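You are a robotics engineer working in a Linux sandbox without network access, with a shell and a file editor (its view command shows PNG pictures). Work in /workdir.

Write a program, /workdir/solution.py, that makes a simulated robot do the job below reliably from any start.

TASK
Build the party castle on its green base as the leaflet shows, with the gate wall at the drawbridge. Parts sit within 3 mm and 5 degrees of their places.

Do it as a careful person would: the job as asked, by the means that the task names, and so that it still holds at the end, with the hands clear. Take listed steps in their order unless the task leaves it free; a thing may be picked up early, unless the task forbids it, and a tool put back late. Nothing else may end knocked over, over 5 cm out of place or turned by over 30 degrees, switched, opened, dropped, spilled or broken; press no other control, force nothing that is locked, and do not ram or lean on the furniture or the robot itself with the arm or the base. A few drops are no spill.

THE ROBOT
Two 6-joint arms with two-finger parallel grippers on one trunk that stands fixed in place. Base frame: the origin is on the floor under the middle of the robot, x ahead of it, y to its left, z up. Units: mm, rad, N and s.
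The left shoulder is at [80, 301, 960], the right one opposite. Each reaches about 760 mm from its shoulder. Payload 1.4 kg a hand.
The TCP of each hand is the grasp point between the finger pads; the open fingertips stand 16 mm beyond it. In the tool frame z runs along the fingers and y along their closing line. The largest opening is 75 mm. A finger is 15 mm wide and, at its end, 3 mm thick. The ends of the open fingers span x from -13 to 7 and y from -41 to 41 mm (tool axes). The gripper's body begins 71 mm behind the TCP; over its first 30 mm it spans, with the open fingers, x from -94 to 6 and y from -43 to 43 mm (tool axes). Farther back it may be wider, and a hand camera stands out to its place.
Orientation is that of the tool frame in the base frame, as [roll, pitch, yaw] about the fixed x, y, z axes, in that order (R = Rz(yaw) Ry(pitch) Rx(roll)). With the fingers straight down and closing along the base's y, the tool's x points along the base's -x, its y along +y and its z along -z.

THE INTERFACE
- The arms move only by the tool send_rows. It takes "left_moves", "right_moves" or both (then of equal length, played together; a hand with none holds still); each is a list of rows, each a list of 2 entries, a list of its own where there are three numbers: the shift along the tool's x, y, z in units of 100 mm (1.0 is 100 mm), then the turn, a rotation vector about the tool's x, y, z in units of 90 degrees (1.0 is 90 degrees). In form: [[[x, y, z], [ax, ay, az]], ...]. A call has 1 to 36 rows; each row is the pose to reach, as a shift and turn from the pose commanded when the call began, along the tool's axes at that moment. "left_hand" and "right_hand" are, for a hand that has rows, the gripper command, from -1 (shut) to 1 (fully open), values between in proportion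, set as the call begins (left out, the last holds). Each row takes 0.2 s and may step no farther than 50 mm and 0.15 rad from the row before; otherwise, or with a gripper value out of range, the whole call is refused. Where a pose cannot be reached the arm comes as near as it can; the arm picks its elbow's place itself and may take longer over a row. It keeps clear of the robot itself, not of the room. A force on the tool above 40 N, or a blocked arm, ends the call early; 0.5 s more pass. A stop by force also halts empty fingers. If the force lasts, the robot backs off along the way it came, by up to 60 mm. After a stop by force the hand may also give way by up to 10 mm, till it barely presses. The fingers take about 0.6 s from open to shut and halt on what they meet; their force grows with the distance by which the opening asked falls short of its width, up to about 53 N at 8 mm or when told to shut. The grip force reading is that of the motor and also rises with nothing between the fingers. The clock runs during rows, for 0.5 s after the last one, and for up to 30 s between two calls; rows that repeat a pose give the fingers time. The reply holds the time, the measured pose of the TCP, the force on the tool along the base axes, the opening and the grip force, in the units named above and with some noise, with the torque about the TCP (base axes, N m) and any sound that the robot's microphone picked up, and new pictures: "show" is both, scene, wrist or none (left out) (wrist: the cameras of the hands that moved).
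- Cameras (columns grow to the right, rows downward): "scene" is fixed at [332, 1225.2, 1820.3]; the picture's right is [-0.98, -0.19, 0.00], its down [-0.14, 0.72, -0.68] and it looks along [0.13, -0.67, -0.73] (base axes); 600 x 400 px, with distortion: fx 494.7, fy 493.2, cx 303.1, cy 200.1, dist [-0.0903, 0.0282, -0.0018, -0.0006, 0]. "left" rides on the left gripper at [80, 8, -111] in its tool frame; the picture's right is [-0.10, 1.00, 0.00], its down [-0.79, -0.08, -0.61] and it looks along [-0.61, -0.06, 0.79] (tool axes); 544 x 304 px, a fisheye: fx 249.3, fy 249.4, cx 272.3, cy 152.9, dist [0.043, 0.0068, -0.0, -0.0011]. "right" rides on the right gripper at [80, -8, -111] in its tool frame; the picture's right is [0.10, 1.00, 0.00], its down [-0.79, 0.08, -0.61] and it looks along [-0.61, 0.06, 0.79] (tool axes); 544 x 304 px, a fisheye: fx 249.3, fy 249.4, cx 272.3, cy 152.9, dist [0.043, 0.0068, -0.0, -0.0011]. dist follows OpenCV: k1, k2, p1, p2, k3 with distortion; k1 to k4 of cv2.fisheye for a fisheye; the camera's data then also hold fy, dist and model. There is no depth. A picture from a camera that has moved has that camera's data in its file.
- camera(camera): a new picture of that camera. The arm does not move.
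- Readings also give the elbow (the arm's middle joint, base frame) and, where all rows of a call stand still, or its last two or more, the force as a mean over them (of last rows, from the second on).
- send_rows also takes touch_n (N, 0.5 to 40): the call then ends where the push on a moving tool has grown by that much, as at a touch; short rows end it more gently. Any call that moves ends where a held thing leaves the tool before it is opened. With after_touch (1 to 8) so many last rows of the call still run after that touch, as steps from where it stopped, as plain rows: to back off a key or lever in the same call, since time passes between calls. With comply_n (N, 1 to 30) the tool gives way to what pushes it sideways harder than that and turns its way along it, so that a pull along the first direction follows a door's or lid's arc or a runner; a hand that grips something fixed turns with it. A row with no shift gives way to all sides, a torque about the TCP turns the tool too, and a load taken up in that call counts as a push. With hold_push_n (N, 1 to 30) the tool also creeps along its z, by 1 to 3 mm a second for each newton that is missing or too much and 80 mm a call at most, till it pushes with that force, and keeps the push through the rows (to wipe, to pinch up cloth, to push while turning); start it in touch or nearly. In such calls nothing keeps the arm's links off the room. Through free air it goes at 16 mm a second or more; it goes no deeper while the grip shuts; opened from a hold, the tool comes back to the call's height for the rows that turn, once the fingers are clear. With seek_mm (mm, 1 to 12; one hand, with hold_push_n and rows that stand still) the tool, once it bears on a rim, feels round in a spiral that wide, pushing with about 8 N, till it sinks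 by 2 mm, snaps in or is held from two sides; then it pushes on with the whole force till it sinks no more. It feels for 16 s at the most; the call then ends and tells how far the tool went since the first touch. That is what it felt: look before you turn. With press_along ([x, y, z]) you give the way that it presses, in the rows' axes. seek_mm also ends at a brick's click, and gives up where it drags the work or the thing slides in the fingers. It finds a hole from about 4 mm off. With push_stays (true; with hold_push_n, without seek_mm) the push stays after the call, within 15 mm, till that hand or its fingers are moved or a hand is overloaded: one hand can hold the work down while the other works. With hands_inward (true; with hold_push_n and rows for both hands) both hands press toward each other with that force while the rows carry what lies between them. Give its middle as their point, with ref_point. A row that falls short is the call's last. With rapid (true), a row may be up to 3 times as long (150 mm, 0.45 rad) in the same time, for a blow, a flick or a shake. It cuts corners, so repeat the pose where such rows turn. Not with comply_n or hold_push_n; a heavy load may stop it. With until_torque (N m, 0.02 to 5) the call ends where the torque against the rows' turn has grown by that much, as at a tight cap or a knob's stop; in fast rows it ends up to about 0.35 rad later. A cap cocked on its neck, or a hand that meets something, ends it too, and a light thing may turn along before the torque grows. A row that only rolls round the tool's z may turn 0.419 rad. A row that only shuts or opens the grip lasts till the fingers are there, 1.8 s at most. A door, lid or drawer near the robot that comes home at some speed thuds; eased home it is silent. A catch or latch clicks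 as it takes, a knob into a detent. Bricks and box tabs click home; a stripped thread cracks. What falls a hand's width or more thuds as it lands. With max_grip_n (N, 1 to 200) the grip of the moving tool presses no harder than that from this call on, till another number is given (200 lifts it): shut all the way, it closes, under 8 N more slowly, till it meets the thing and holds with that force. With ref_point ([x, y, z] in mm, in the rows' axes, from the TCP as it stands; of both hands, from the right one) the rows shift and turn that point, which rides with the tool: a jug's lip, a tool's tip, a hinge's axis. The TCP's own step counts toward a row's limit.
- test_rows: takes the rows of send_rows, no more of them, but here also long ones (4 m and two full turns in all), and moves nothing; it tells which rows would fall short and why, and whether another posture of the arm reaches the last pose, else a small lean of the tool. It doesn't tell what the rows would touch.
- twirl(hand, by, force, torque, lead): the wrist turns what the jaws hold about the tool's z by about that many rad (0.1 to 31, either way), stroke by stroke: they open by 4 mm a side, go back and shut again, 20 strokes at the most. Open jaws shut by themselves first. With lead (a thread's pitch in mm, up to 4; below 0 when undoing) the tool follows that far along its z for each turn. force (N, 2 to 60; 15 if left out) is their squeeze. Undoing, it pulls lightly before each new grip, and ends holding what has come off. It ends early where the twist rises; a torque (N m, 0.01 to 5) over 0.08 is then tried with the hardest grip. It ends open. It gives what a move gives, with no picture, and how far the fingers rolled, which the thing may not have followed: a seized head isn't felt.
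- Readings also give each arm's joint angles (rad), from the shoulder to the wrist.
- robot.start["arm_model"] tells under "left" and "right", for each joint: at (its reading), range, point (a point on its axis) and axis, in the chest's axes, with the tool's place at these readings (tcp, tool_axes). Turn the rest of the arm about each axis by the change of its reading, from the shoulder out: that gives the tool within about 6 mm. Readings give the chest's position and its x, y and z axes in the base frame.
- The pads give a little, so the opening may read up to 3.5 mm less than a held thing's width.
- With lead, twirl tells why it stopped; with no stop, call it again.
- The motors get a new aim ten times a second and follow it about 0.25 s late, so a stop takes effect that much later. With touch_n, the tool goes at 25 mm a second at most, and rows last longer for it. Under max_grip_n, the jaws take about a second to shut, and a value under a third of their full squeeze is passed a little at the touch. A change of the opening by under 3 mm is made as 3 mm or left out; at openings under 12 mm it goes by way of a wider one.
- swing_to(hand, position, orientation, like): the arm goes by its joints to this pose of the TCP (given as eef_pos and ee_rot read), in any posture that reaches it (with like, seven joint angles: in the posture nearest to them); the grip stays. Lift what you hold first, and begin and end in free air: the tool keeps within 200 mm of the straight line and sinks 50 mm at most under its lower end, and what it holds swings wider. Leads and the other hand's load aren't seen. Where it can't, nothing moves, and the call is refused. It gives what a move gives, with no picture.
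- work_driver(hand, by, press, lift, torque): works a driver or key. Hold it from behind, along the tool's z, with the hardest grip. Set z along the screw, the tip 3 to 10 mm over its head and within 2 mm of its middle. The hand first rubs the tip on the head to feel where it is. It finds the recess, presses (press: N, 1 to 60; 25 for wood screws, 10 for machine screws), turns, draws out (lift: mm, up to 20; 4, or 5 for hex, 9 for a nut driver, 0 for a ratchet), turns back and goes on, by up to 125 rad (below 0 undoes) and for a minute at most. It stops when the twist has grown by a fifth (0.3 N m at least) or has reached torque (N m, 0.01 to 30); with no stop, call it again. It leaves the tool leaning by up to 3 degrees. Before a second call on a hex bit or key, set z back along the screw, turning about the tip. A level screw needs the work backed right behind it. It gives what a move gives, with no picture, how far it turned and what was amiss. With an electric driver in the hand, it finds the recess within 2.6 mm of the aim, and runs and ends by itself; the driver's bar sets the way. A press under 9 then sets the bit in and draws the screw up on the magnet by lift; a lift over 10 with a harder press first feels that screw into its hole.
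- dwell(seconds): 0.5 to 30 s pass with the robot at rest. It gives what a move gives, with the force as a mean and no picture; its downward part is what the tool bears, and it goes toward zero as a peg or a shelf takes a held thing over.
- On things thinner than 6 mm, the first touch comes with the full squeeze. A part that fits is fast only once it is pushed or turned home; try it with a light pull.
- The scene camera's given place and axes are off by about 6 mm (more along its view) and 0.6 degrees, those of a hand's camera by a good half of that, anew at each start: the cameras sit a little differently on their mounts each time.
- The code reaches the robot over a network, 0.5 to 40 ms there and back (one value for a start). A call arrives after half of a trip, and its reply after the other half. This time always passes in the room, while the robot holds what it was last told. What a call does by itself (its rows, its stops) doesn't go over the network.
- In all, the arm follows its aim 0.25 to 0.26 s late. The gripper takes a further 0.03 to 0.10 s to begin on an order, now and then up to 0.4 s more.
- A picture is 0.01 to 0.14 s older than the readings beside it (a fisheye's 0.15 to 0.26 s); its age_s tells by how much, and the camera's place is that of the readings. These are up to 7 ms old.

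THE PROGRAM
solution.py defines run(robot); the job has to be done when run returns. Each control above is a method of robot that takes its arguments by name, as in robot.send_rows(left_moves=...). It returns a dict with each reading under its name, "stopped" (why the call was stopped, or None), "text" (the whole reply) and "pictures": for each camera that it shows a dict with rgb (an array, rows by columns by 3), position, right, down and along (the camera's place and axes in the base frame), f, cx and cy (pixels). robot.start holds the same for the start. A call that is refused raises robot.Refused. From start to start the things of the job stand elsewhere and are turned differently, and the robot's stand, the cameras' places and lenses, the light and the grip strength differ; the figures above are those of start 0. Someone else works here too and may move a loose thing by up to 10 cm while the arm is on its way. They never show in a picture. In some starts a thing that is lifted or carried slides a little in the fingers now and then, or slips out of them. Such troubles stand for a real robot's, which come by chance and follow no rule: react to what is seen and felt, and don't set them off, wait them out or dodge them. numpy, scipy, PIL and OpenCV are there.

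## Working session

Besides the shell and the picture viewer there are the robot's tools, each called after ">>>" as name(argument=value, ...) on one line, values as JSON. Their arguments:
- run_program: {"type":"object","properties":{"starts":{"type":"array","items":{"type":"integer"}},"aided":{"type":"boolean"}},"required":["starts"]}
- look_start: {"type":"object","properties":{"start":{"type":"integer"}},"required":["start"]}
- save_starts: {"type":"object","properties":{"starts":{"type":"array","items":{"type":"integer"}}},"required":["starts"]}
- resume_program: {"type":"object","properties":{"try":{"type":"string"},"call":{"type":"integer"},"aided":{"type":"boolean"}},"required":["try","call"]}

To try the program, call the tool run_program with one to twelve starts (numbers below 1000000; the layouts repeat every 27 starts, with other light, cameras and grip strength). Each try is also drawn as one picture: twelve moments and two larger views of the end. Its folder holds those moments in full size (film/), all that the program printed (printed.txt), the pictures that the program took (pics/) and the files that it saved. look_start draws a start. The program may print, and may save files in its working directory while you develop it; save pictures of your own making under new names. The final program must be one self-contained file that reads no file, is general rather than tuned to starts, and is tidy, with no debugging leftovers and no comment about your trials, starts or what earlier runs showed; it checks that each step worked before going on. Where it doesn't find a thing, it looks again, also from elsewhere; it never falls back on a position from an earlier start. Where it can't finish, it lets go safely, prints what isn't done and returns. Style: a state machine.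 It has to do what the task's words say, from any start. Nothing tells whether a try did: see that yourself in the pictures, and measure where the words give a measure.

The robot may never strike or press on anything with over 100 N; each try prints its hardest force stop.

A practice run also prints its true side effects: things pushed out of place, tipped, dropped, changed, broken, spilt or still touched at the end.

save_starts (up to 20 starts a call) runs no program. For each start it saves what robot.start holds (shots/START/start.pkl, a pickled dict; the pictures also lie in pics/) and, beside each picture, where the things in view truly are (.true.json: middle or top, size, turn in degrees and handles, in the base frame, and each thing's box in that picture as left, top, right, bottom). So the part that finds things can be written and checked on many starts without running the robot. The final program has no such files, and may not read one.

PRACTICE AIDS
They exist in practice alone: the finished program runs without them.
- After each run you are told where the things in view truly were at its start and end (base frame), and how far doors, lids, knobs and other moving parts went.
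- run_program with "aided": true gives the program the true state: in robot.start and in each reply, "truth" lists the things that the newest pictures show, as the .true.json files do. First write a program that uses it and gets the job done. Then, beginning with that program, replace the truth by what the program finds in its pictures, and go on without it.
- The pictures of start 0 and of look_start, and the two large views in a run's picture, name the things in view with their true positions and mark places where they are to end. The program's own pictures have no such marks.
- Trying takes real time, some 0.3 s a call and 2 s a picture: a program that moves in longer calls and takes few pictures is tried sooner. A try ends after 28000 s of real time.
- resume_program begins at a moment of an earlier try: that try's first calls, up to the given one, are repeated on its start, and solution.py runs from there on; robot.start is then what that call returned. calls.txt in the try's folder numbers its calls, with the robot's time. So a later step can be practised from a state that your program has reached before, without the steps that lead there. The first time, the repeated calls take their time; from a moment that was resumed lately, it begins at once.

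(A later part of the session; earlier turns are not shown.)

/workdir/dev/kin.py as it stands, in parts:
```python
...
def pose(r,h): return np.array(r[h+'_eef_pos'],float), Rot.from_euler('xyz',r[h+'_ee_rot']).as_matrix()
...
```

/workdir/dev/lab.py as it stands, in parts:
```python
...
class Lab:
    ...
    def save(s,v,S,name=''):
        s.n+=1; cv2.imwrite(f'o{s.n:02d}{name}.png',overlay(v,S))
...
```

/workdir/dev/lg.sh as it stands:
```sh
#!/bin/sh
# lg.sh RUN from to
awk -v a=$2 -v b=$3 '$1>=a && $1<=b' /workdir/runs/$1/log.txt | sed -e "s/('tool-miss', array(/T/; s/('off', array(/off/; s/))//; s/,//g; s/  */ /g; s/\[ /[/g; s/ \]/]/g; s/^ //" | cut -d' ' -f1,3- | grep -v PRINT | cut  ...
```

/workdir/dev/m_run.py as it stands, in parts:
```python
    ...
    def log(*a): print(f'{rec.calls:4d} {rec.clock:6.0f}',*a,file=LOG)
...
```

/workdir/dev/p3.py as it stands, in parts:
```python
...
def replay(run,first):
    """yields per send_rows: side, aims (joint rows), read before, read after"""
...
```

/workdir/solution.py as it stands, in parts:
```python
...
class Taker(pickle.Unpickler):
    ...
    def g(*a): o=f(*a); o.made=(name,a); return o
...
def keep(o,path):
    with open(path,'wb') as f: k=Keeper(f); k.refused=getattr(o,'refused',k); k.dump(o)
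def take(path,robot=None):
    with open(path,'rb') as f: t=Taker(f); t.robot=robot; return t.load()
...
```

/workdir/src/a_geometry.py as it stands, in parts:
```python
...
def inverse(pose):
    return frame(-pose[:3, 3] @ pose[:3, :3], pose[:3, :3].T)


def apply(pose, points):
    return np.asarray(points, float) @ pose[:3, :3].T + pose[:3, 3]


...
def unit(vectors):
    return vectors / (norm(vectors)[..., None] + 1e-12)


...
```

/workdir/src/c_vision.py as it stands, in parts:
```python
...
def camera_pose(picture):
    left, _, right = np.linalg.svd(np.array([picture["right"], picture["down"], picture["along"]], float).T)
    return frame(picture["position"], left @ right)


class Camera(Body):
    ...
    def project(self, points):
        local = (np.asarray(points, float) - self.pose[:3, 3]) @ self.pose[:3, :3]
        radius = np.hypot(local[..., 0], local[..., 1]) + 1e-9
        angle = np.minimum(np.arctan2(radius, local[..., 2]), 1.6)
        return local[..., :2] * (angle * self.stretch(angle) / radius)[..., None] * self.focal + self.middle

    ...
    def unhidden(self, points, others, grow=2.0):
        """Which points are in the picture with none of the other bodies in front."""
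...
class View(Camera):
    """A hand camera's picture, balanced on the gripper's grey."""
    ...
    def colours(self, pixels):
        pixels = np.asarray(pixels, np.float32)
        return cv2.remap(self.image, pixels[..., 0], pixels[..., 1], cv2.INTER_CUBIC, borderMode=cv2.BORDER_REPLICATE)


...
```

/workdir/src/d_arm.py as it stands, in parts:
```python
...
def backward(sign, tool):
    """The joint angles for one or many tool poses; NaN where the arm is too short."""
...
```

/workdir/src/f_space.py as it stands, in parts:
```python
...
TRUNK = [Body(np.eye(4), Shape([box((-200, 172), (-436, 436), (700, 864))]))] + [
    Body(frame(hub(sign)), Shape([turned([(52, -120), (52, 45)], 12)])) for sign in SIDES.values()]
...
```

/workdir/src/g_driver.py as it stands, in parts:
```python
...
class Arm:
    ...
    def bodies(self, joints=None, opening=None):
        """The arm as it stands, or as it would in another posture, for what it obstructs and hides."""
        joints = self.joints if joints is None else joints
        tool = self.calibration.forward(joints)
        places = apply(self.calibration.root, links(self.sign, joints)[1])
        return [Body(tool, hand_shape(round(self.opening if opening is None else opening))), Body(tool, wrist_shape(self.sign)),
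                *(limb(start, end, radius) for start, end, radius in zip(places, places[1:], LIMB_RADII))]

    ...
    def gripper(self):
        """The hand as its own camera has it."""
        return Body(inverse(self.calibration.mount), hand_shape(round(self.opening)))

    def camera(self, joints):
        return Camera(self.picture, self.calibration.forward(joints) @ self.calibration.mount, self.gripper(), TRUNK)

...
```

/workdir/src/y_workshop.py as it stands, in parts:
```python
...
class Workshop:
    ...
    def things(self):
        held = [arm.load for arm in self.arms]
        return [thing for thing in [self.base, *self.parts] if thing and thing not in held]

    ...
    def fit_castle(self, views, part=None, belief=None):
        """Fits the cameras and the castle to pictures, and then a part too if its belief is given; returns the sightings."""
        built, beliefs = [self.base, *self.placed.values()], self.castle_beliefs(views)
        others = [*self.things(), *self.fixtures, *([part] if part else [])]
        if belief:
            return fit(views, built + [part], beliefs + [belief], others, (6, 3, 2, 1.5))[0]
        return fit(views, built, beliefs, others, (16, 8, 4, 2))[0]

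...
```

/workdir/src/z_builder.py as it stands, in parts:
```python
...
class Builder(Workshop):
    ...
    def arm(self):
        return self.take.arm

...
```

View /workdir/viz/a.png

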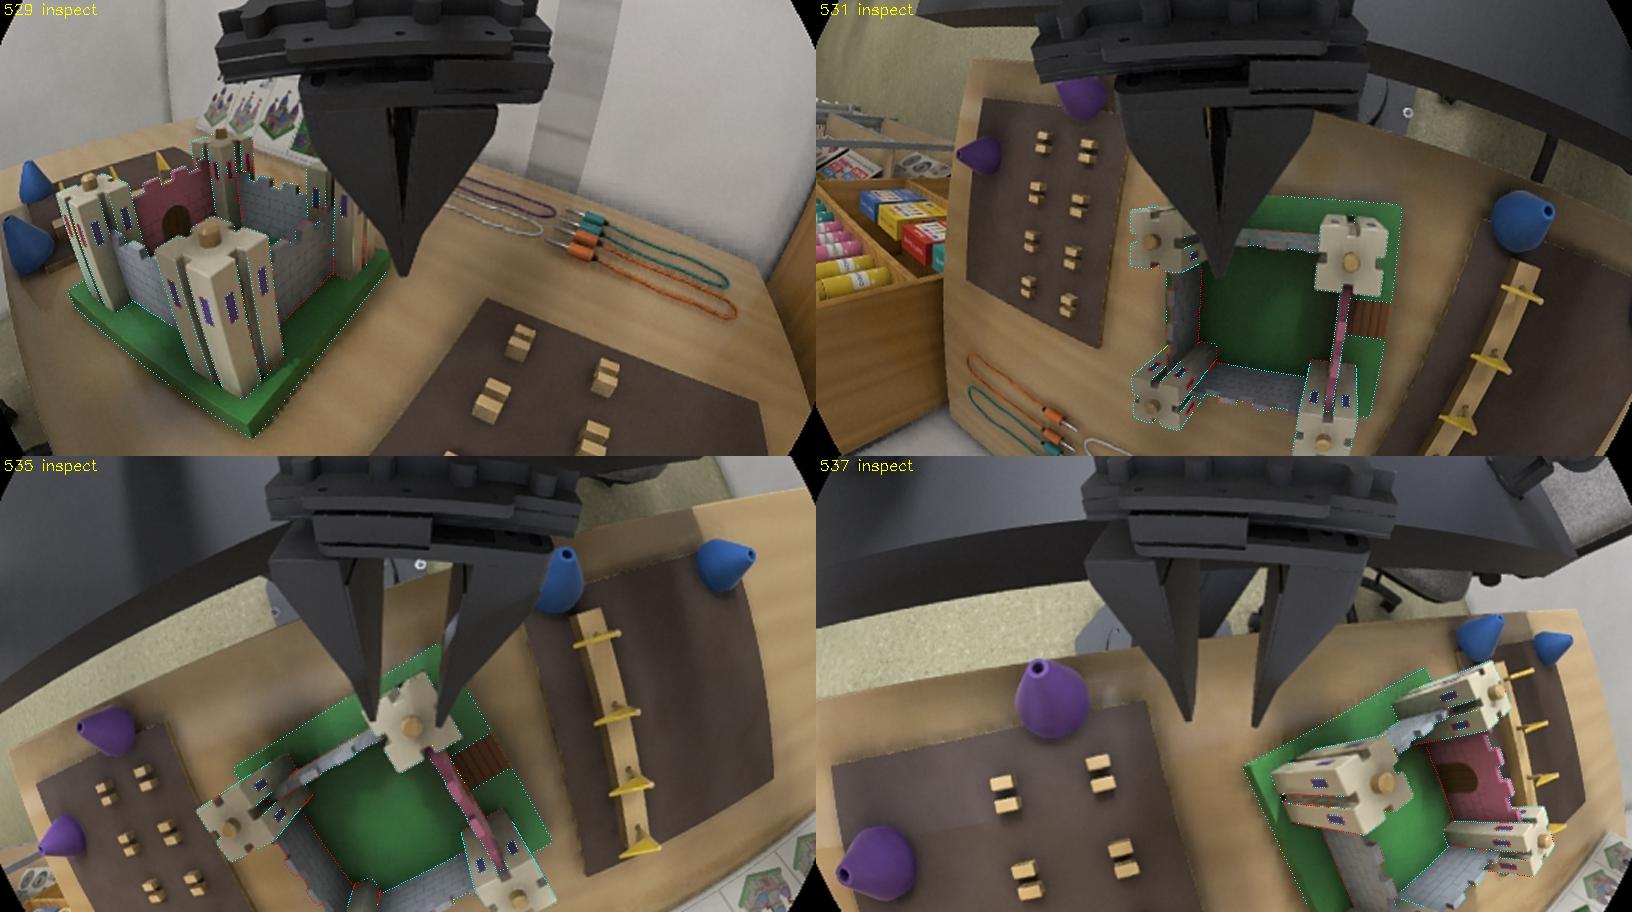

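```bash
cd /workdir; cat dev/env.py; cat > dev/t35.py <<'EOF'
exec(open('/workdir/dev/env.py').read())
r='/workdir/runs/029_start29'
pics=sorted((p for p in glob.glob(r+'/pics/*.png') if not os.path.basename(p).startswith('000_')),key=lambda p:int(os.path.basename(p).split('_')[0]))
calls=[int(l.split()[0]) for l in open(r+'/calls.txt') if l.split()[-1]=='camera']; M=dict(zip(calls[::-1],pics[::-1]))
for n,pts in((529,[(305,275),(270,215),(140,275),(230,330),(300,320),(410,130)]),(531,[(1185-816,300),(1260-816,385),(1270-816,300)]),(535,[(315,850-456),(430,890-456),(400,820-456)])):
    rgb=cv2.imread(M[n])[:,:,::-1].astype(np.float32); g=rgb[-22:-4,215:330].mean((0,1))+4; im=rgb*(g.mean()/g); im=im[::-1,::-1]
    print(n,g)
    for x,y in pts:
        c=im[int(y/1.5)-2:int(y/1.5)+3,int(x/1.5)-2:int(x/1.5)+3].mean((0,1)); l=np.log(c+4); print('  ',(x,y),c.round(),round(l[0]-l[1],2),round(l[2]-l[1],2))
EOF
python3 dev/t35.py
```

```text
import glob,json
for _f in sorted(glob.glob('/workdir/src/[a-z]_*.py'))+['/workdir/dev/keep.py']: exec(compile(open(_f).read(),_f,'exec'),globals())
KIND={'castle base':'base','castle tower':'tower','castle wall':'wall','gate wall':'gate','castle flag':'flag'}
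def truth(start):
    T={}
    for c in ['scene','left','right']:
        for t in json.load(open(f'/workdir/shots/{start%27}/pics/000_{c}.true.json'))['things']: T[(t['name'],tuple(t['centre']))]=t
    for t in T.values(): t['kind']=KIND.get(t['name']) or ('blue roof' if t['centre'][1]>0 else 'purple roof')
    return sorted(T.values(),key=lambda t:(t['kind'],t['centre'][0]))
529 [38.73 38.67 39.68]
   (305, 275) [70. 67. 59.] 0.05 -0.12
   (270, 215) [74. 78. 78.] -0.06 -0.01
   (140, 275) [116. 121. 123.] -0.04 0.01
   (230, 330) [123. 108.  81.] 0.13 -0.28
   (300, 320) [27. 49. 25.] -0.52 -0.6
   (410, 130) [15. 14. 13.] 0.02 -0.04
531 [27.51 27.88 29.53]
   (369, 300) [50. 51. 47.] -0.02 -0.08
   (444, 385) [63. 64. 62.] -0.02 -0.03
   (454, 300) [34. 55. 29.] -0.45 -0.59
535 [35.12 36.01 38.65]
   (315, 394) [50. 52. 46.] -0.04 -0.11
   (430, 434) [109. 112. 109.] -0.02 -0.02
   (400, 364) [ 56. 102.  53.] -0.56 -0.61
```

```bash
cd /workdir; dev/lg.sh 029_start32 425 560 150 | grep -v "shake" | head -70
```

```text
426 dip F [-1.9 0.6 4.9]
428 castle base 33:48/81:95 [-0.1 0.1 0.] part 85:91/95:114 cam 0.5 0.7 off [1.9 -1.7 94.1 -1.9 -2.5 -0.2] true [-1 5 -2] L3 Y3
431 castle base 37:49/79:96 [0.2 0. -0.] part 80:85/97:114 cam 1.2 1.1 true [-1 5 -3] L5 Y3
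431 miss [0.19 0.22 0.72 -0.11 0.45] h 17.6 hold [-0. -2.8 -3.1 2.3 -0.5 1.9]
435 dip F [-5.4 2. 4.5]
437 castle base 36:49/81:95 [-0.2 -0. 0.1] part 88:91/91:113 cam 0.5 0.8 off [1.9 -0.9 94.6 -1.8 -3.3 -0.3] true [-1 5 -2] L3 Y3
440 castle base 36:51/79:95 [0.1 0.4 0.] part 85:87/91:115 cam 1.5 1.2 true [-1 4 -3] L4 Y4
440 miss [-1.31 0.25 1.87 0.12 0.46] h 14.0 hold [0.4 -2.8 -3.9 2.2 0. 2.]
443 castle base 34:48/81:95 [0. -0.1 -0.1] part 83:86/98:114 cam 1.0 1.1 true [-1 5 -2] L4 Y3
443 miss [1.59 1.58 -0.21 0.24 0.39] h 18.6 hold [0.1 -2.9 -3.3 2.3 -0.5 1.8]
446 castle base 33:45/79:95 [0. 0.2 0.] part 79:86/92:115 cam 0.9 1.2 true [-1 5 -3] L4 Y3
446 miss [0.08 0.55 -0.34 0.67 0.23] h 19.0 hold [0.3 -2.8 -3.2 2.3 -0.2 1.8]
450 dip F [-4.2 1.3 4.5]
452 castle base 33:48/80:95 [-0.3 -0.4 0.] part 80:87/87:113 cam 1.3 1.1 off [1.2 -1.8 93.3 -2.9 -2.4 -0.3] true [-1 5 -2] L3 Y4
455 castle base 36:50/80:95 [-0. 0.1 0.] part 84:89/90:114 cam 1.3 1.4 true [-1 5 -3] L4 Y4
455 miss [-1.14 -0.22 1.38 0.3 0.37] h 14.5 hold [0.3 -2.8 -3.6 2.3 -0.3 1.9]
458 castle base 37:51/80:95 [-0. -0.2 -0.1] part 82:87/89:113 cam 1.3 1.4 true [-1 5 -3] L5 Y4
458 miss [0.91 0.81 0.68 -0.24 -0.14] h 15.6 hold [0. -2.8 -3.6 2.3 -0.6 1.9]
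461 castle base 36:50/80:95 [0. 0.3 0.1] part 84:89/92:115 cam 1.0 1.4 true [0 5 -3] L5 Y4
461 miss [0.3 -0.24 0.41 -0.16 -0.36] h 16.0 hold [0.2 -2.8 -3.7 2.3 -0.5 1.9]
465 dip F [-7.6 2.6 4.3]
467 castle base 34:49/79:95 [-0. -0.2 -0.1] part 80:86/90:113 cam 0.9 1.4 off [2. -2.5 93.4 -2.5 -3. -0.4] true [-1 5 -2] L3 Y4
470 castle base 36:51/80:95 [-0.1 -0.2 -0.] part 80:86/90:113 cam 1.5 1.6 true [0 5 -3] L5 Y4
470 miss [-0.83 -0.09 1.12 0.17 -0.17] h 16.9 hold [0.1 -2.9 -3.6 2.3 -0.5 1.9]
474 dip F [-11.5 3.4 2.9]
476 castle base 35:50/80:95 [0. 0. -0.1] part 87:88/93:114 cam 1.2 1.7 off [1.8 -2.1 94.7 -1.3 -3.5 -1.4] true [0 4 -3] L3 Y4
479 castle base 34:50/80:96 [0. 0. 0.1] part 83:91/92:113 cam 1.5 1.8 true [-1 5 -3] L4 Y4
479 miss [-0.61 -1.1 1.18 0.18 0.65] h 12.5 hold [0.1 -2.8 -3.5 2.3 -0.4 1.9]
482 castle base 33:48/82:96 [-0. 0. 0.1] part 84:88/90:114 cam 1.3 1.8 true [0 5 -3] L4 Y4
482 miss [1.24 2.07 0.3 0.21 0.47] h 14.3 hold [0.1 -2.8 -3.7 2.3 -0.5 1.9]
485 castle base 35:48/80:96 [-0. 0.3 0.1] part 83:88/89:115 cam 1.0 1.9 true [0 5 -3] L4 Y3
485 miss [0.41 0.43 -0.27 0.35 0.27] h 15.0 hold [0.1 -2.8 -3.9 2.3 -0.6 1.8]
489 dip F [-13. 3.4 2.2]
491 castle base 35:49/80:96 [-0.1 -0.3 -0.1] part 87:87/91:113 cam 1.3 1.8 off [1.9 -1.8 93.5 -2.8 -2.8 -0.3] true [-1 5 -2] L3 Y3
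494 castle base 38:52/81:96 [-0. 0.1 0.] part 85:88/90:115 cam 1.3 2.0 true [0 5 -3] L4 Y4
494 miss [-0.59 -0.21 1.29 0.12 0.4] h 15.5 hold [0.1 -2.8 -3.6 2.3 -0.5 2.]
498 dip F [-10.3 2.1 3.5]
500 castle base 35:49/81:96 [-0.1 -0. 0.] part 85:90/91:114 cam 1.0 2.0 off [1.1 -1.7 95. -0.7 -3. 0.1] true [-1 5 -3] L3 Y3
503 castle base 37:50/80:96 [0.1 0.1 -0.] part 85:91/85:113 cam 1.4 2.2 true [-1 5 -3] L4 Y3
503 miss [-1.21 -0.35 0.87 0.36 0.21] h 15.9 hold [0.1 -2.8 -3.6 2.3 -0.7 1.9]
506 castle base 35:51/82:96 [-0. -0.1 0.] part 79:89/89:113 cam 1.2 2.2 true [-1 5 -2] L5 Y4
506 miss [-0.33 -0.32 0.81 -0.05 -0.23] h 15.7 hold [-0. -2.9 -3.5 2.3 -0.8 1.8]
510 dip F [-5.9 1.9 4.6]
512 castle base 36:50/79:95 [-0.1 -0.1 -0.1] part 86:92/89:114 cam 1.1 2.0 off [2. -2.4 94.1 -2.2 -3.2 -0.8] true [-1 5 -2] L3 Y4
515 castle base 35:51/81:95 [0. 0.3 0.1] part 85:89/89:115 cam 1.5 2.2 true [-1 4 -3] L4 Y3
515 miss [-1.05 -0.02 1.43 0.13 0.07] h 12.2 hold [0.2 -2.8 -3.8 2.3 -0.5 2.]
519 dip F [-12.2 4.2 2.6]
521 castle base 34:48/81:95 [0.1 -0.2 -0.1] part 89:93/94:115 cam 1.3 2.2 off [1. -2.3 94.3 -1.6 -2.8 -0.4] true [-1 5 -2] L3 Y4
524 castle base 34:49/80:95 [0.1 0.1 0.] part 85:89/89:115 cam 1.6 2.4 true [0 4 -3] L4 Y4
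524 miss [-1.81 0.35 1.4 0.1 0.18] h 13.0 hold [0.1 -2.8 -3.4 2.2 -0.5 2.]
525 TROUBLE the back wall doesn't go in
525 RECOVER
527 CHOOSE
527 CARRY
528 POST_OBSERVER
531 LINE_UP
533 castle base 10:10/73:78 [0.3 -0.4 0.1] part 83:91/101:117 cam 0.6 1.0 true [-2 4 -1] L3 Y4
536 castle base 35:50/73:78 [0.1 -0.2 -0.1] part 88:91/90:113 cam 1.2 0.6 true [-2 5 -2] L4 Y4
536 miss [0.26 -0.22 -0.62 -0. 0.67] h 14.0 hold [0.7 -2.8 -2.6 2.3 -2.1 2.]
539 castle base 35:49/72:77 [0.1 0.1 0.] part 88:91/94:113 cam 1.1 0.4 true [-1 4 -2] L4 Y4
539 miss [-1.15 0.38 -0.5 -0.02 0.36] h 13.3 hold [0.4 -2.8 -2.5 2.3 -2.1 2.]
542 castle base 39:53/72:77 [-0.1 -0.2 -0.] part 85:92/94:114 cam 1.0 0.3 true [-2 5 -2] L5 Y4
542 miss [0.26 0.23 -0.42 -0.62 -0.26] h 13.5 hold [0.5 -2.9 -2.5 2.4 -2. 1.9]
546 dip F [-11.1 2.9 3.9]
548 castle base 36:51/72:77 [-0.2 -0.2 -0.] part 85:90/96:114 cam 0.4 0.8 off [2.6 -1.8 94.2 -1.7 -3.9 -0.6] true [-2 5 -2] L4 Y4
551 castle base 38:52/72:77 [-0. 0. 0.1] part 88:93/93:113 cam 0.7 0.3 true [-2 5 -2] L4 Y3
551 miss [-0.82 -0.46 -0.18 0.05 -0.05] h 14.4 hold [0.7 -2.8 -2.7 2.3 -2.1 2.]
554 castle base 37:51/73:77 [0. -0.1 -0.] part 87:94/96:113 cam 0.9 0.4 true [-1 5 -2] L5 Y4
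554 miss [-0.32 -0.28 -0.03 -0.08 -0.22] h 15.3 hold [0.7 -2.8 -2.6 2.3 -2. 1.9]
555 dip F [-12.6 1.7 1.2]
```

```bash
cd /workdir; dev/lg.sh 029_start32 385 426 170 | grep -v "shake" | head -40; python3 dev/ov.py 029_start32 430 431 -s 3 -c 800 -n 2
```

```text
385 confirm wall True [-1.2 -4. -0.3 -0.5 -0.2 -0.8] 86:86/36:50 T[-5.1 26.6 50.4 0.5 0.3 0.5] true [1 8 2] L0 Y1
387 confirm wall True [-0.1 0.9 0.1 0.1 -0.1 0.1] 86:86/38:52/27:44 T[-2.7 7.7 19.9 0.1 -0. -0.2] true [1 7 2] L0 Y1
389 confirm wall None [0. 0. 0. 0. 0. 0.] 88:95/29:51/25:48/17:45 T[-0.6 -0.3 2.8 0.2 -0.1 -0.1] true [1 7 2] L0 Y1
395 trim F [-0.2 0.2 3.2]
396 grip 0 -> 5.3 F [-0.5 0.3 3.1]
398 grip 0 -> 5.3 F [-0.3 -0.1 -3.]
398 CHOOSE
398 CARRY
399 POST_OBSERVER
402 LINE_UP
404 hold [-1. 3.4 -0.2 -0. 0.7 -0.3] 28:75/106:114 5.3 true [-4 5 0] L2 Y1
404 castle base 35:47/82:95 [0.4 0. 0.] part 31:75/104:114 cam 0.9 0.7 true [-4 5 -1] L2 Y1
407 castle base 37:51/81:95 [0.1 0.1 0.] part 87:89/91:113 cam 0.9 0.5 true [-1 5 -3] L5 Y4
407 miss [-2.1 -0.14 -1.27 -0.53 -2.62] h 14.1 hold [0.3 -2.9 -2.6 2.3 -1.7 1.9]
410 castle base 36:51/81:95 [-0.1 -0. -0.] part 86:89/94:113 cam 1.1 0.5 true [-2 5 -2] L4 Y4
410 miss [-1.41 -0.13 -0.02 0.08 -0.04] h 11.2 hold [0.3 -2.9 -2.7 2.3 -1.8 2.]
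413 castle base 35:51/79:95 [0. 0.2 0.] part 83:85/85:114 cam 0.8 0.5 true [-1 5 -3] L4 Y4
413 miss [-0.08 0.52 1.6 -0.18 0.01] h 12.3 hold [0.3 -2.8 -3.8 2.3 -0.2 2.]
416 castle base 34:50/80:95 [-0. 0.1 0.] part 79:83/89:114 cam 1.2 0.4 true [-2 5 -3] L4 Y3
416 miss [2.43 2.11 0.47 -0. 0.42] h 14.4 hold [0.2 -2.9 -3.7 2.3 -0.4 1.9]
419 castle base 35:49/82:96 [-0.3 -0.4 -0.] part 79:83/92:112 cam 1.7 0.4 true [-1 5 -3] L4 Y3
419 miss [1.43 0.93 0.46 0.19 0.03] h 15.5 hold [0.3 -2.8 -3.8 2.2 -0. 1.9]
422 castle base 35:47/81:96 [0.1 -0.1 -0.1] part 82:87/90:114 cam 1.2 0.7 true [-1 5 -3] L4 Y3
422 miss [0.33 -0.4 -0.32 0.65 0.31] h 15.6 hold [0.1 -2.8 -3.3 2.3 -0.4 1.9]
426 dip F [-1.9 0.6 4.9]
```

View /workdir/viz/a.png

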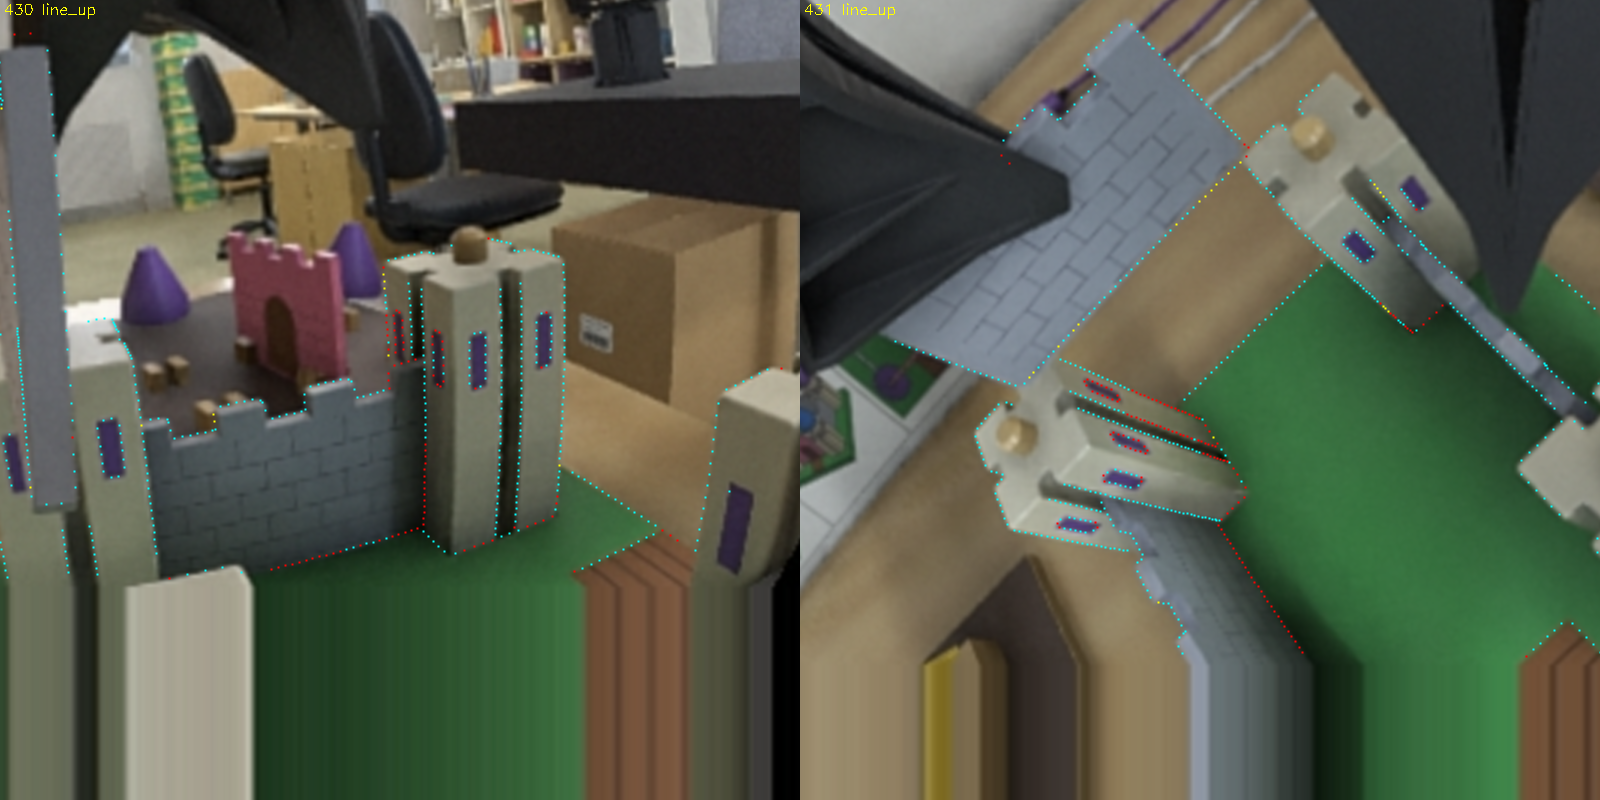

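```bash
cd /workdir; for s in 32 29 30 31 34 39; do echo start $s; awk '/->.*pinch/{name=$4" "$5" "$6; line=$0; sub(/.*\] (left|right) pinch/,"",line); side=($0~/\] left/)?"L":"R"} /miss.*hold/{h=$0; sub(/.*hold/,"",h)} /PUSH_HOME|TROUBLE/{ if (name~/wall|gate/) print "  ",name,side,substr(line,1,45),h}' runs/029_start$s/log.txt | sed 's/  */ /g' | head -5; done; python3 dev/ov.py 029_start32 403 406 -s 1.6 -n 2
```

```text
start 32
 right wall [ R [ 0. 0. 49.] tilt 23 in part 23 skew 4 open [-0.7 -0.1 -2.4 -0. -0.4 -0.2]
 left wall [ R [ 0. 0. 49.] tilt 45 in part 45 skew 0 open [ 6. 0.1 6.9 -0.3 -0.2 -0.3]
 back wall [ L [ 0. 0. 49.] tilt 52 in part 52 skew 0 open [ 0.1 -2.8 -3.4 2.2 -0.5 2. ]
 back wall [ L [ 0. 0. 49.] tilt 52 in part 52 skew 0 open [-0.3 -2.8 -1.6 2.3 -4. 2. ]
 back wall [ L [ 0. 0. 49.] tilt 52 in part 52 skew 0 open [ -1.1 -3. 3.6 2.5 -10.6 2.2]
start 29
 left wall [ L [ 0. 0. 49.] tilt 22 in part 23 skew 0 open [-2.3 -1.2 -4.1 1. -0.2 -0.5]
 back wall [ R [ 0. 0. 49.] tilt 23 in part 23 skew 0 open [ 2. 1. -1.5 -1.1 -1. -0.7]
 right wall [ R [ 0. 0. 36.] tilt 15 in part 15 skew 0 open [ 2.1 0. -0. -0.1 -0.4 -0.1]
 gate [ 348 R [ 0. 0. 52.] tilt 22 in part 23 skew 0 open [-1.4 0.4 1.6 -0.4 -0.5 -0.4]
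start 30
 back wall [ L [ 0. 0. 49.] tilt 22 in part 23 skew 0 open [ 3. -0.1 -1.3 -0.2 0.2 0.1]
 left wall [ R [ 0. 0. 49.] tilt 23 in part 23 skew 0 open [ 0.2 0.1 0.8 0.1 -0.1 -0.1]
 right wall [ R [ 0. 0. 49.] tilt 37 in part 38 skew 0 open [-0.2 -0.1 -3.6 0. 0.4 -0.1]
 gate [ 393 R [ 0. 0. 52.] tilt 22 in part 23 skew 0 open [ 1.2 0.2 -1.3 -0.1 -0.1 -0.2]
start 31
 right wall [ R [ 0. 0. 36.] tilt 23 in part 23 skew 0 open [ 3.9 0. 2.9 -0. 1. -0.1]
 left wall [ L [14. 0. 49.] tilt 37 in part 38 skew 0 open [12.8 0.6 7.7 -0.6 0.4 0.2]
 back wall [ R [14. 0. 49.] tilt 60 in part 60 skew 0 open [ 0.4 0.2 -0.8 -0. -0.9 0.1]
 gate [ 438 R [ 0. 0. 52.] tilt 23 in part 23 skew 0 open [-1.8 1.1 2.5 -0.5 -0.8 -0.6]
start 34
 right wall [ R [ 0. 0. 36.] tilt 23 in part 23 skew 0 open [-2. 1.6 -4.5 -1.2 -3. -0.9]
 back wall [ R [ 0. 0. 49.] tilt 30 in part 30 skew 4 open [-1.5 1.1 1.5 -0.8 0.2 -0. ]
 left wall [ L [ 0. 0. 49.] tilt 38 in part 38 skew 0 open [ 4.1 -1.7 1.7 1.1 0.3 0.4]
 gate [ 460 R [ 0. 0. 52.] tilt 22 in part 23 skew 0 open [-1.3 0.6 1.5 -0.4 -0.5 -0.4]
start 39
 left wall [ R [ 0. 0. 36.] tilt 22 in part 23 skew 0 open [ 1.2 0.6 -2.3 -0.4 0.1 -0.5]
 back wall [ R [ 0. 0. 36.] tilt 15 in part 15 skew 0 open [ 0.6 0.3 -0.4 -0.2 -0.3 -0.2]
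 right wall [ R [ 0. 0. 36.] tilt 23 in part 23 skew 0 open [ 0.4 0.1 -1.5 -0. -0.8 -0.2]
 gate [ 324 R [ 0. 0. 52.] tilt 22 in part 23 skew 0 open [ 2.2 1.1 -0. -0.7 -0.1 -0.6]
```

View /workdir/viz/a.png

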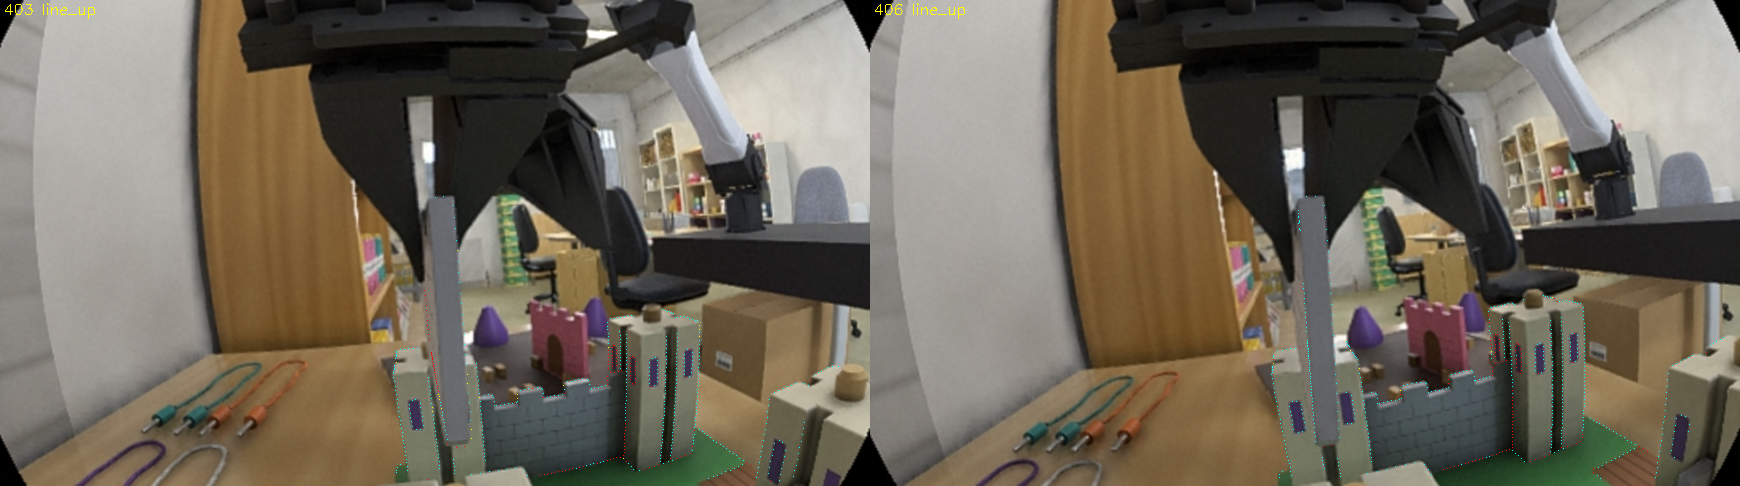

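```bash
cd /workdir; for s in 30 31 34 39; do echo start $s; awk '/->.*pinch/{name=$4" "$5" "$6" "$7; line=$0; sub(/.*pinch/,"",line)} /miss.*hold/{h=$0; sub(/.*hold/,"",h)} /castle base/{p=c; c=$0; sub(/.*part/,"",c)} /CHOOSE/{ if (name~/flag/ && chk) {print "  ",$1,substr(line,14,32),"hold",h; print "      ",p; print "      ",c}; chk=0} /CHECK_PLACE/{chk=1}' runs/029_start$s/log.txt | sed -e "s/('off', array(/off/; s/))//; s/,//g; s/  */ /g; s/\[ /[/g; s/cam [0-9.]* [0-9.]*//"; done
```

```text
start 30
 658 ] tilt 18 in part 23 skew 0 open hold [-2.2 0.2 1.2 -0.1 -0.9 2.2]
 16:16/33:46  off [0.3 0. 0.9 -0.5 -1.4 -0.3] true [-41 145 -136] L4 Y-82
 78:96/78:89  off [-0.4 0.1 0.4 0.1 3.3 4.5] true [-42 145 -135] L4 Y-87
 697 ] tilt 15 in part 15 skew 0 open hold [0.3 -0.2 4.7 1.3 6.9 2.6]
 16:16/61:65  off [-0.4 -0. 0.4 -0.4 -0.8 0.1] true [20 -1 0] L1 Y-1
 51:91/76:90  off [0.2 0.2 0.5 0.6 1.2 -3.2] true [19 -1 -1] L3 Y2
 735 ] tilt 22 in part 23 skew 0 open hold [-1. -0.2 1.5 -0.3 3. -1.7]
 16:16/43:47  off [-0. 0.1 0.4 -0.4 -1.1 -0.4] true [19 -1 1] L1 Y0
 58:73/81:90  off [-0.7 0. 0.8 0.3 4.2 0.9] true [18 -1 -1] L4 Y-0
 777 ] tilt 7 in part 8 skew 0 open 2 hold [-4.8 -0. 3.8 -0.5 -1. 2.4]
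 10:10/47:58  off [0.1 -0.3 0.6 -0.2 -2.3 -0.1] true [19 0 0] L1 Y4
 73:96/79:89  off [-0.6 0.3 0.2 0.5 3.8 4.1] true [19 1 0] L4 Y-0
start 31
 664 ] tilt 30 in part 30 skew 0 open hold [2.6 -0. -3.7 0.9 5.5 1.4]
 16:22/47:56  off [0.2 0.5 0.6 -0.3 -0.5 0.7] true [5 -22 0] L1 Y-0
 57:64/83:87  off [0.8 1. 0.5 3.6 -0.3 1.4] true [5 -22 0] L4 Y-1
 702 ] tilt 30 in part 30 skew 0 open hold [-0.3 -0.2 -1.7 1.1 1.9 2.9]
 23:25/41:46  off [-0. -1. 1.3 -0.9 -0.1 0.1] true [7 -22 -1] L1 Y2
 62:69/87:89  off [0.1 0.5 1.3 2.7 0.5 2.6] true [6 -22 -1] L2 Y-0
 781 ] tilt 66 in part 60 skew 16 ope hold [-1. -0. -1.7 -0.7 -2.4 -0.8]
 40:57/7:18  off [1.1 0.7 0.7 1.2 -2.9 0.2] true [5 -24 1] L3 Y-1
 20:62/75:90  off [1. 0.8 1.8 4.3 -1.5 5.1] true [5 -25 -1] L4 Y1
 823 ] tilt 60 in part 60 skew 16 ope hold [0.7 0.3 1.2 1.4 0.1 1. ]
 19:30/43:56  off [2. -2.1 0.5 -0.1 -5.4 0.2] true [-132 -21 0] L3 Y3
 57:63/69:90  off [0.4 -0. 1.3 2.2 1. 2.4] true [-134 -22 -1] L3 Y0
start 34
 755 ] tilt 53 in part 52 skew 0 open hold [-8.4 0.2 2.5 1.1 -2.4 1. ]
 17:22/11:17  off [1.2 0.5 3.4 1.3 -1.1 -0.4] true [-10 -15 -3] L1 Y-1
 59:69/78:90  off [0.9 -0.3 0.5 1. -3. -1.7] true [-11 -15 0] L4 Y-1
 800 ] tilt 23 in part 23 skew 8 open hold [-4. 0.3 5.3 -1.5 -4.3 -2.3]
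 24:26/40:58  off [0.7 0.9 1. 0.5 -0.2 -0.2] true [98 -105 -1] L4 Y-2
 53:66/81:87  off [-0.2 -0.4 -0.4 -0.1 0.7 0.1] true [99 -104 0] L4 Y-2
 851 ] tilt 8 in part 8 skew 0 open 2 hold [-2.9 -0.9 -2.3 1.7 2.1 -2.2]
 3:15/39:54  off [-0.1 -0.2 1.4 -0.1 -0.6 -0.1] true [-10 -12 0] L3 Y-5
 67:96/70:89  off [0.4 -1.6 -0.1 -2.1 -3.3 -4. ] true [-10 -12 0] L4 Y-1
 928 ] tilt 53 in part 60 skew 24 ope hold [-0.4 0.1 -1.3 -1.6 1.2 -1. ]
 26:30/19:23  off [1.4 0.6 2.1 1.4 -1.1 -0.2] true [-8 -13 -1] L1 Y1
 44:63/83:90  off [0.3 -0.1 1. 2.3 -2.1 1.4] true [-9 -14 -1] L4 Y3
start 39
 729 ] tilt 15 in part 15 skew 0 open hold [-1. 0.4 0.6 -0.4 -0.6 2.8]
 9:21/43:47  off [0.9 0.6 0.4 0.2 -0.7 -0.2] true [29 238 -137] L5 Y-162
 25:73/84:90  off [2.7 -0.4 0.9 -2. -1.1 0.7] true [28 238 -137] L5 Y-163
 762 ] tilt 0 in part 0 skew 0 open 2 hold [-2. 0.2 -1.7 -0.2 -2.5 -3.2]
 26:28/43:50  off [0.1 -0.1 0.9 -0.3 -0.7 -0.2] true [18 18 0] L1 Y0
 45:84/81:88  off [0.7 -0.4 0.9 -1.6 -0. -0.2] true [18 18 0] L2 Y0
 801 ] tilt 30 in part 30 skew 8 open hold [-4.1 -0.1 0.4 -1.4 -4.5 -3. ]
 22:27/38:44  off [0.1 -0.5 1.4 -0.8 0. -0.4] true [19 19 0] L0 Y1
 56:76/86:90  off [0. -0.7 1.4 -3.1 0.8 0.3] true [19 19 -1] L3 Y1
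 846 ] tilt 15 in part 15 skew 8 open hold [-3.9 0.3 -1.8 -0.9 -5. -3.4]
 17:23/38:42  off [0.3 0. 0.3 -0.8 -2.9 -0.3] true [17 19 1] L3 Y0
 50:76/88:90  off [2.1 -0.1 0.7 -2.9 -2.7 0.8] true [17 19 -1] L3 Y0
```

```bash
cd /workdir; dev/lg.sh 029_start39 536 560 170 | head -20; echo; dev/lg.sh 029_start39 690 712 190 | head -24; echo; dev/lg.sh 029_start34 888 915 150 | grep -v "miss\|shake" | head -20
```

```text
537 castle base 21:26/72:96 [0.3 0. -0.1] part 76:94/77:94 cam 1.4 0.8 off [-0.2 0.2 1. 0.2 -0.1 -0.2] true [14 4 -1] L0
537 CHOOSE
537 -> back left roof [388 586 757] left pinch [0. 0. 9.85] tilt 15 in part 15 skew 0 open 75.0 rest None cpu 1
537 APPROACH
542 GRASP
542 confirm blue roof True [0.1 0.6 -0.4 0.2 0. 0.] 46:60 T[-36.2 26.8 173.5 20. 12.3 1.2] true [10 2 0] L0
544 TRULY MOVED tower roof [359. 509. 757.]
544 confirm blue roof False [0. 0. 0. 0. 0. 0.] 46:60/0:94 T[-5.8 -4.5 55. -0.1 0.1 -0.] true [-29 -78 0] L0
544 CHOOSE
544 TAKE_STOCK
550 found blue roof[346 505 757]L0 [('leaflet' [639 372]) ('rack' [355 -300]) ('stand' [367 306])] missing {}
550 CHOOSE
550 -> back left roof [346 505 757] left pinch [0. 0. 9.85] tilt 15 in part 15 skew 0 open 75.0 rest None cpu 1
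550 APPROACH
553 GRASP
553 confirm blue roof True [2.1 -0.6 -4.5 0.4 0.7 0.7] 74:94 T[-23.2 62.3 183.4 18.6 0.4 -10.6] true [10 4 4] L0
555 confirm blue roof True [0.6 0.6 2.6 -0.1 -0.2 -2.8] 74:94/77:94 T[-8. -0.8 51.6 0.1 0.5 2.7] true [9 4 1] L0
557 confirm blue roof True [-0.2 0.2 0.8 -0.1 -0.2 -0.8] 71:92/78:94/75:94 T[-2.9 0.5 19.7 -0.1 0.1 0.8] true [10 4 0] L0
559 confirm blue roof True [-0.1 -0.5 0.1 -0. 0. 3.4] 69:90/76:94/75:94/79:94 T[-0.4 0.3 0. 0.1 -0.1 -3.4] true [10 4 0] L0
560 grip 0 -> 52.4 F [-2.4 -0.4 3.2]

690 grip 0 -> 4.0 F [-4.2 1. 2.8]
692 grip 0 -> 4.0 F [1. -0.3 -1.9]
692 CHOOSE
692 CARRY
693 POST_OBSERVER
696 TROUBLE right hand out of reach approached as far as the arm can: row 30 (row 30: the arm would meet the robot's body; short by 43.0 mm and 0.087 rad)
696 RECOVER
698 CHOOSE
698 CARRY
699 POST_OBSERVER
702 TROUBLE it found no way there; nothing moved
702 RECOVER
704 CHOOSE
704 CARRY
705 POST_OBSERVER
708 LINE_UP
710 castle base 29:29/34:45 [0.4 0.3 -0.1] part 25:40/70:79 cam 1.8 3.0 true [29 238 -194] L5 Y-161
711 shake_to F [-1.1 2.7 -0.6]

888 castle base 0:0/0:0 [-0.2 0.3 -0.1] part 51:60/52:63 cam 2.0 1.5 true [-9 -14 -2] L2 Y1
889 dip F [-2.2 -1.1 2.3]
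891 castle base 0:0/0:0 [-0. -0.5 0.] part 37:46/37:44 cam 1.2 1.3 off [-0.4 -0.4 17.3 -0.4 1.1 0.9] true [-9 -14 -2] L1 Y1
891 PUSH_HOME
894 castle base 0:0/0:0 [0.3 0.1 0.] part 23:28/20:24 cam 1.0 1.7 off [0.6 -0.3 4. 0.6 -0.7 -0.1] true [-9 -13 -3] L2 Y1
897 castle base 0:0/0:0 [1. 0.2 0.1] part 22:30/19:27 cam 1.0 3.1 off [0.9 0.3 4. 1.1 -1.5 -0.2] true [-9 -13 -3] L2 Y1
900 castle base 0:0/0:0 [1.1 0.4 0.2] part 24:32/19:37 cam 1.6 3.5 off [1.1 0.6 4. 1.2 -1.5 -0.6] true [-9 -12 -2] L1 Y2
900 TROUBLE the back right flag sticks
900 RECOVER
903 CHOOSE
903 CARRY
904 POST_OBSERVER
907 LINE_UP
909 castle base 0:0/0:0 [-1.3 -0.9 0.1] part 51:61/48:50 cam 3.0 2.9 true [-11 -13 -2] L0 Y1
912 castle base 0:0/0:0 [-0.6 -0.4 0.] part 52:60/44:52 cam 1.2 1.1 true [-10 -14 0] L1 Y0
915 castle base 0:0/0:0 [-0.3 -0.2 0.1] part 49:61/45:54 cam 0.9 0.8 true [-10 -14 -1] L1 Y1
```

```bash
cd /workdir; cp -r src old/src_029; cat runs/029_start29/pics/$(ls runs/029_start29/pics | sed -n 9p) | head -c 600; echo; cat > dev/replay.py <<'EOF'
exec(open('/workdir/dev/env.py').read())
import re
class Run:
    def __init__(s,name):
        s.r=r='/workdir/runs/'+name
        pics=sorted((p for p in glob.glob(r+'/pics/*.png') if not os.path.basename(p).startswith('000_')),key=lambda p:int(os.path.basename(p).split('_')[0]))
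        calls=[int(l.split()[0]) for l in open(r+'/calls.txt') if l.split()[-1]=='camera']; s.M=dict(zip(calls[::-1],pics[::-1]))
        s.log=open(r+'/log.txt').read().splitlines(); s.cks=sorted(int(re.findall(r'ck_(\d+)',p)[0]) for p in glob.glob(r+'/ck_*.pkl'))
    def ck(s,n): return take(f'{s.r}/ck_{n}.pkl')
    def marks(s,word): return [int(l.split()[0]) for l in s.log if l.split()[2:3]==[word]]
    def view(s,n,b):
        p=s.M[n]; a=b.arms['right' in os.path.basename(p)]; d=json.load(open(p[:-3]+'json')); d['rgb']=cv2.imread(p)[:,:,::-1]
        a.read=a.aim=backward(a.sign,camera_pose(d)@inverse(a.given_mount)); a.picture=d
        v=View(d,a.calibration.camera(a.read,a.strain),a.gripper(),TRUNK+a.other.bodies()); v.arm,v.read,v.strain,v.number=a,a.read,a.strain,n
        return v
EOF
cat > dev/t36.py <<'EOF'
exec(open('/workdir/dev/replay.py').read())
# colours on the faces of placed parts, in check_place and inspect pictures
S=[]; SC=[]
for name in sys.argv[1:]:
    R=Run(name)
    for n in R.marks('CHECK_PLACE')+R.marks('INSPECT'):
        nxt=[c for c in R.cks if c>n][:1]
        if not nxt: continue
        b=R.ck(nxt[0]); 
        if n in R.marks('INSPECT') and n in R.cks: b=R.ck(n)
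        if len(b.placed)<5: continue
        V=[R.view(c,b) for c in sorted(R.M) if n<c<=nxt[0]]
        for v in V: v.screens=TRUNK+(v.arm.other.bodies() if len(V)==2 else [])
        b.fit_castle(V); b.fit_castle(V)
        SC.append((name,n,V,b.base,list(b.placed.items()),b.things()+b.fixtures))
        for v in V:
            g=v.image[-22:-4,215:330].mean()
            for s,p in b.placed.items():
                if p.kind!='wall': continue
                P=np.array([(x,y,z) for x in range(-40,41,8) for z in range(6,50,8) for y in(-3.5,3.5)],float); e=apply(inverse(p.pose),v.pose[:3,3])
                P=P[(P[:,1]*e[1]>0)&(abs(unit(e-P)[:,1])>.25)]; P=apply(p.pose,P)
                if len(P): P=P[v.unhidden(P,[q for q in b.things() if q is not p],3)]
                if len(P):
                    c=v.colours(v.project(P)[None])[0]; l=np.log(np.maximum(c,0)+4); S+=[(int(name[-2:]),a,bb,m,g) for a,bb,m in zip(l[:,0]-l[:,1],l[:,2]-l[:,1],c.mean(1))]
S=np.array(S); np.save('viz/wallcol.npy',S); keep(SC,'viz/scenes029.pkl')
for k in np.unique(S[:,0]):
    s=S[S[:,0]==k]; print(k,len(s),*[n+str(np.percentile(x,[2,10,50,90,98]).round(2)) for n,x in zip(('a','b','L','L/g'),(s[:,1],s[:,2],s[:,3],s[:,3]/s[:,4]))])
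EOF
python3 dev/t36.py $(cd runs; ls -d 029*)
```

```text
{"position": [241.6, -38.1, 1068.6], "right": [0.3319, -0.9053, 0.2651], "down": [-0.9298, -0.3613, -0.0699], "along": [0.1592, -0.2233, -0.9617], "f": 249.3, "cx": 272.3, "cy": 152.9, "fy": 249.4, "dist": [0.043, 0.0068, -0.0, -0.0011], "model": "fisheye", "age_s": 0.191}
29.0 897 a[-0.15 -0.1  -0.05  0.    0.05] b[-0.17 -0.13 -0.03  0.01  0.03] L[ 29.08  38.81  70.79 116.31 138.04] L/g[0.99 1.35 2.35 3.78 4.57]
30.0 1866 a[-0.13 -0.1  -0.06 -0.03  0.  ] b[-0.15 -0.08  0.02  0.07  0.1 ] L[ 47.29  61.92 100.06 141.76 162.42] L/g[0.93 1.29 2.25 4.87 7.46]
31.0 1695 a[-0.2  -0.14 -0.08 -0.    0.04] b[-0.25 -0.16 -0.05  0.02  0.05] L[ 24.07  35.62  60.87  92.91 116.9 ] L/g[0.64 0.97 1.66 3.12 4.38]
32.0 241 a[-0.14 -0.13 -0.09 -0.03 -0.01] b[-0.12 -0.07  0.01  0.12  0.14] L[32.98 44.23 69.56 88.67 94.76] L/g[0.74 1.   1.64 2.78 3.39]
34.0 1480 a[-0.13 -0.1  -0.05  0.01  0.04] b[-0.15 -0.11 -0.03  0.02  0.06] L[ 37.58  53.2   80.1  109.9  124.49] L/g[0.8  1.12 1.76 2.53 3.25]
39.0 1339 a[-0.14 -0.09 -0.04  0.01  0.03] b[-0.16 -0.1  -0.05 -0.    0.02] L[ 26.75  39.19  67.31  95.45 111.26] L/g[0.59 0.85 1.48 2.09 2.36]
```

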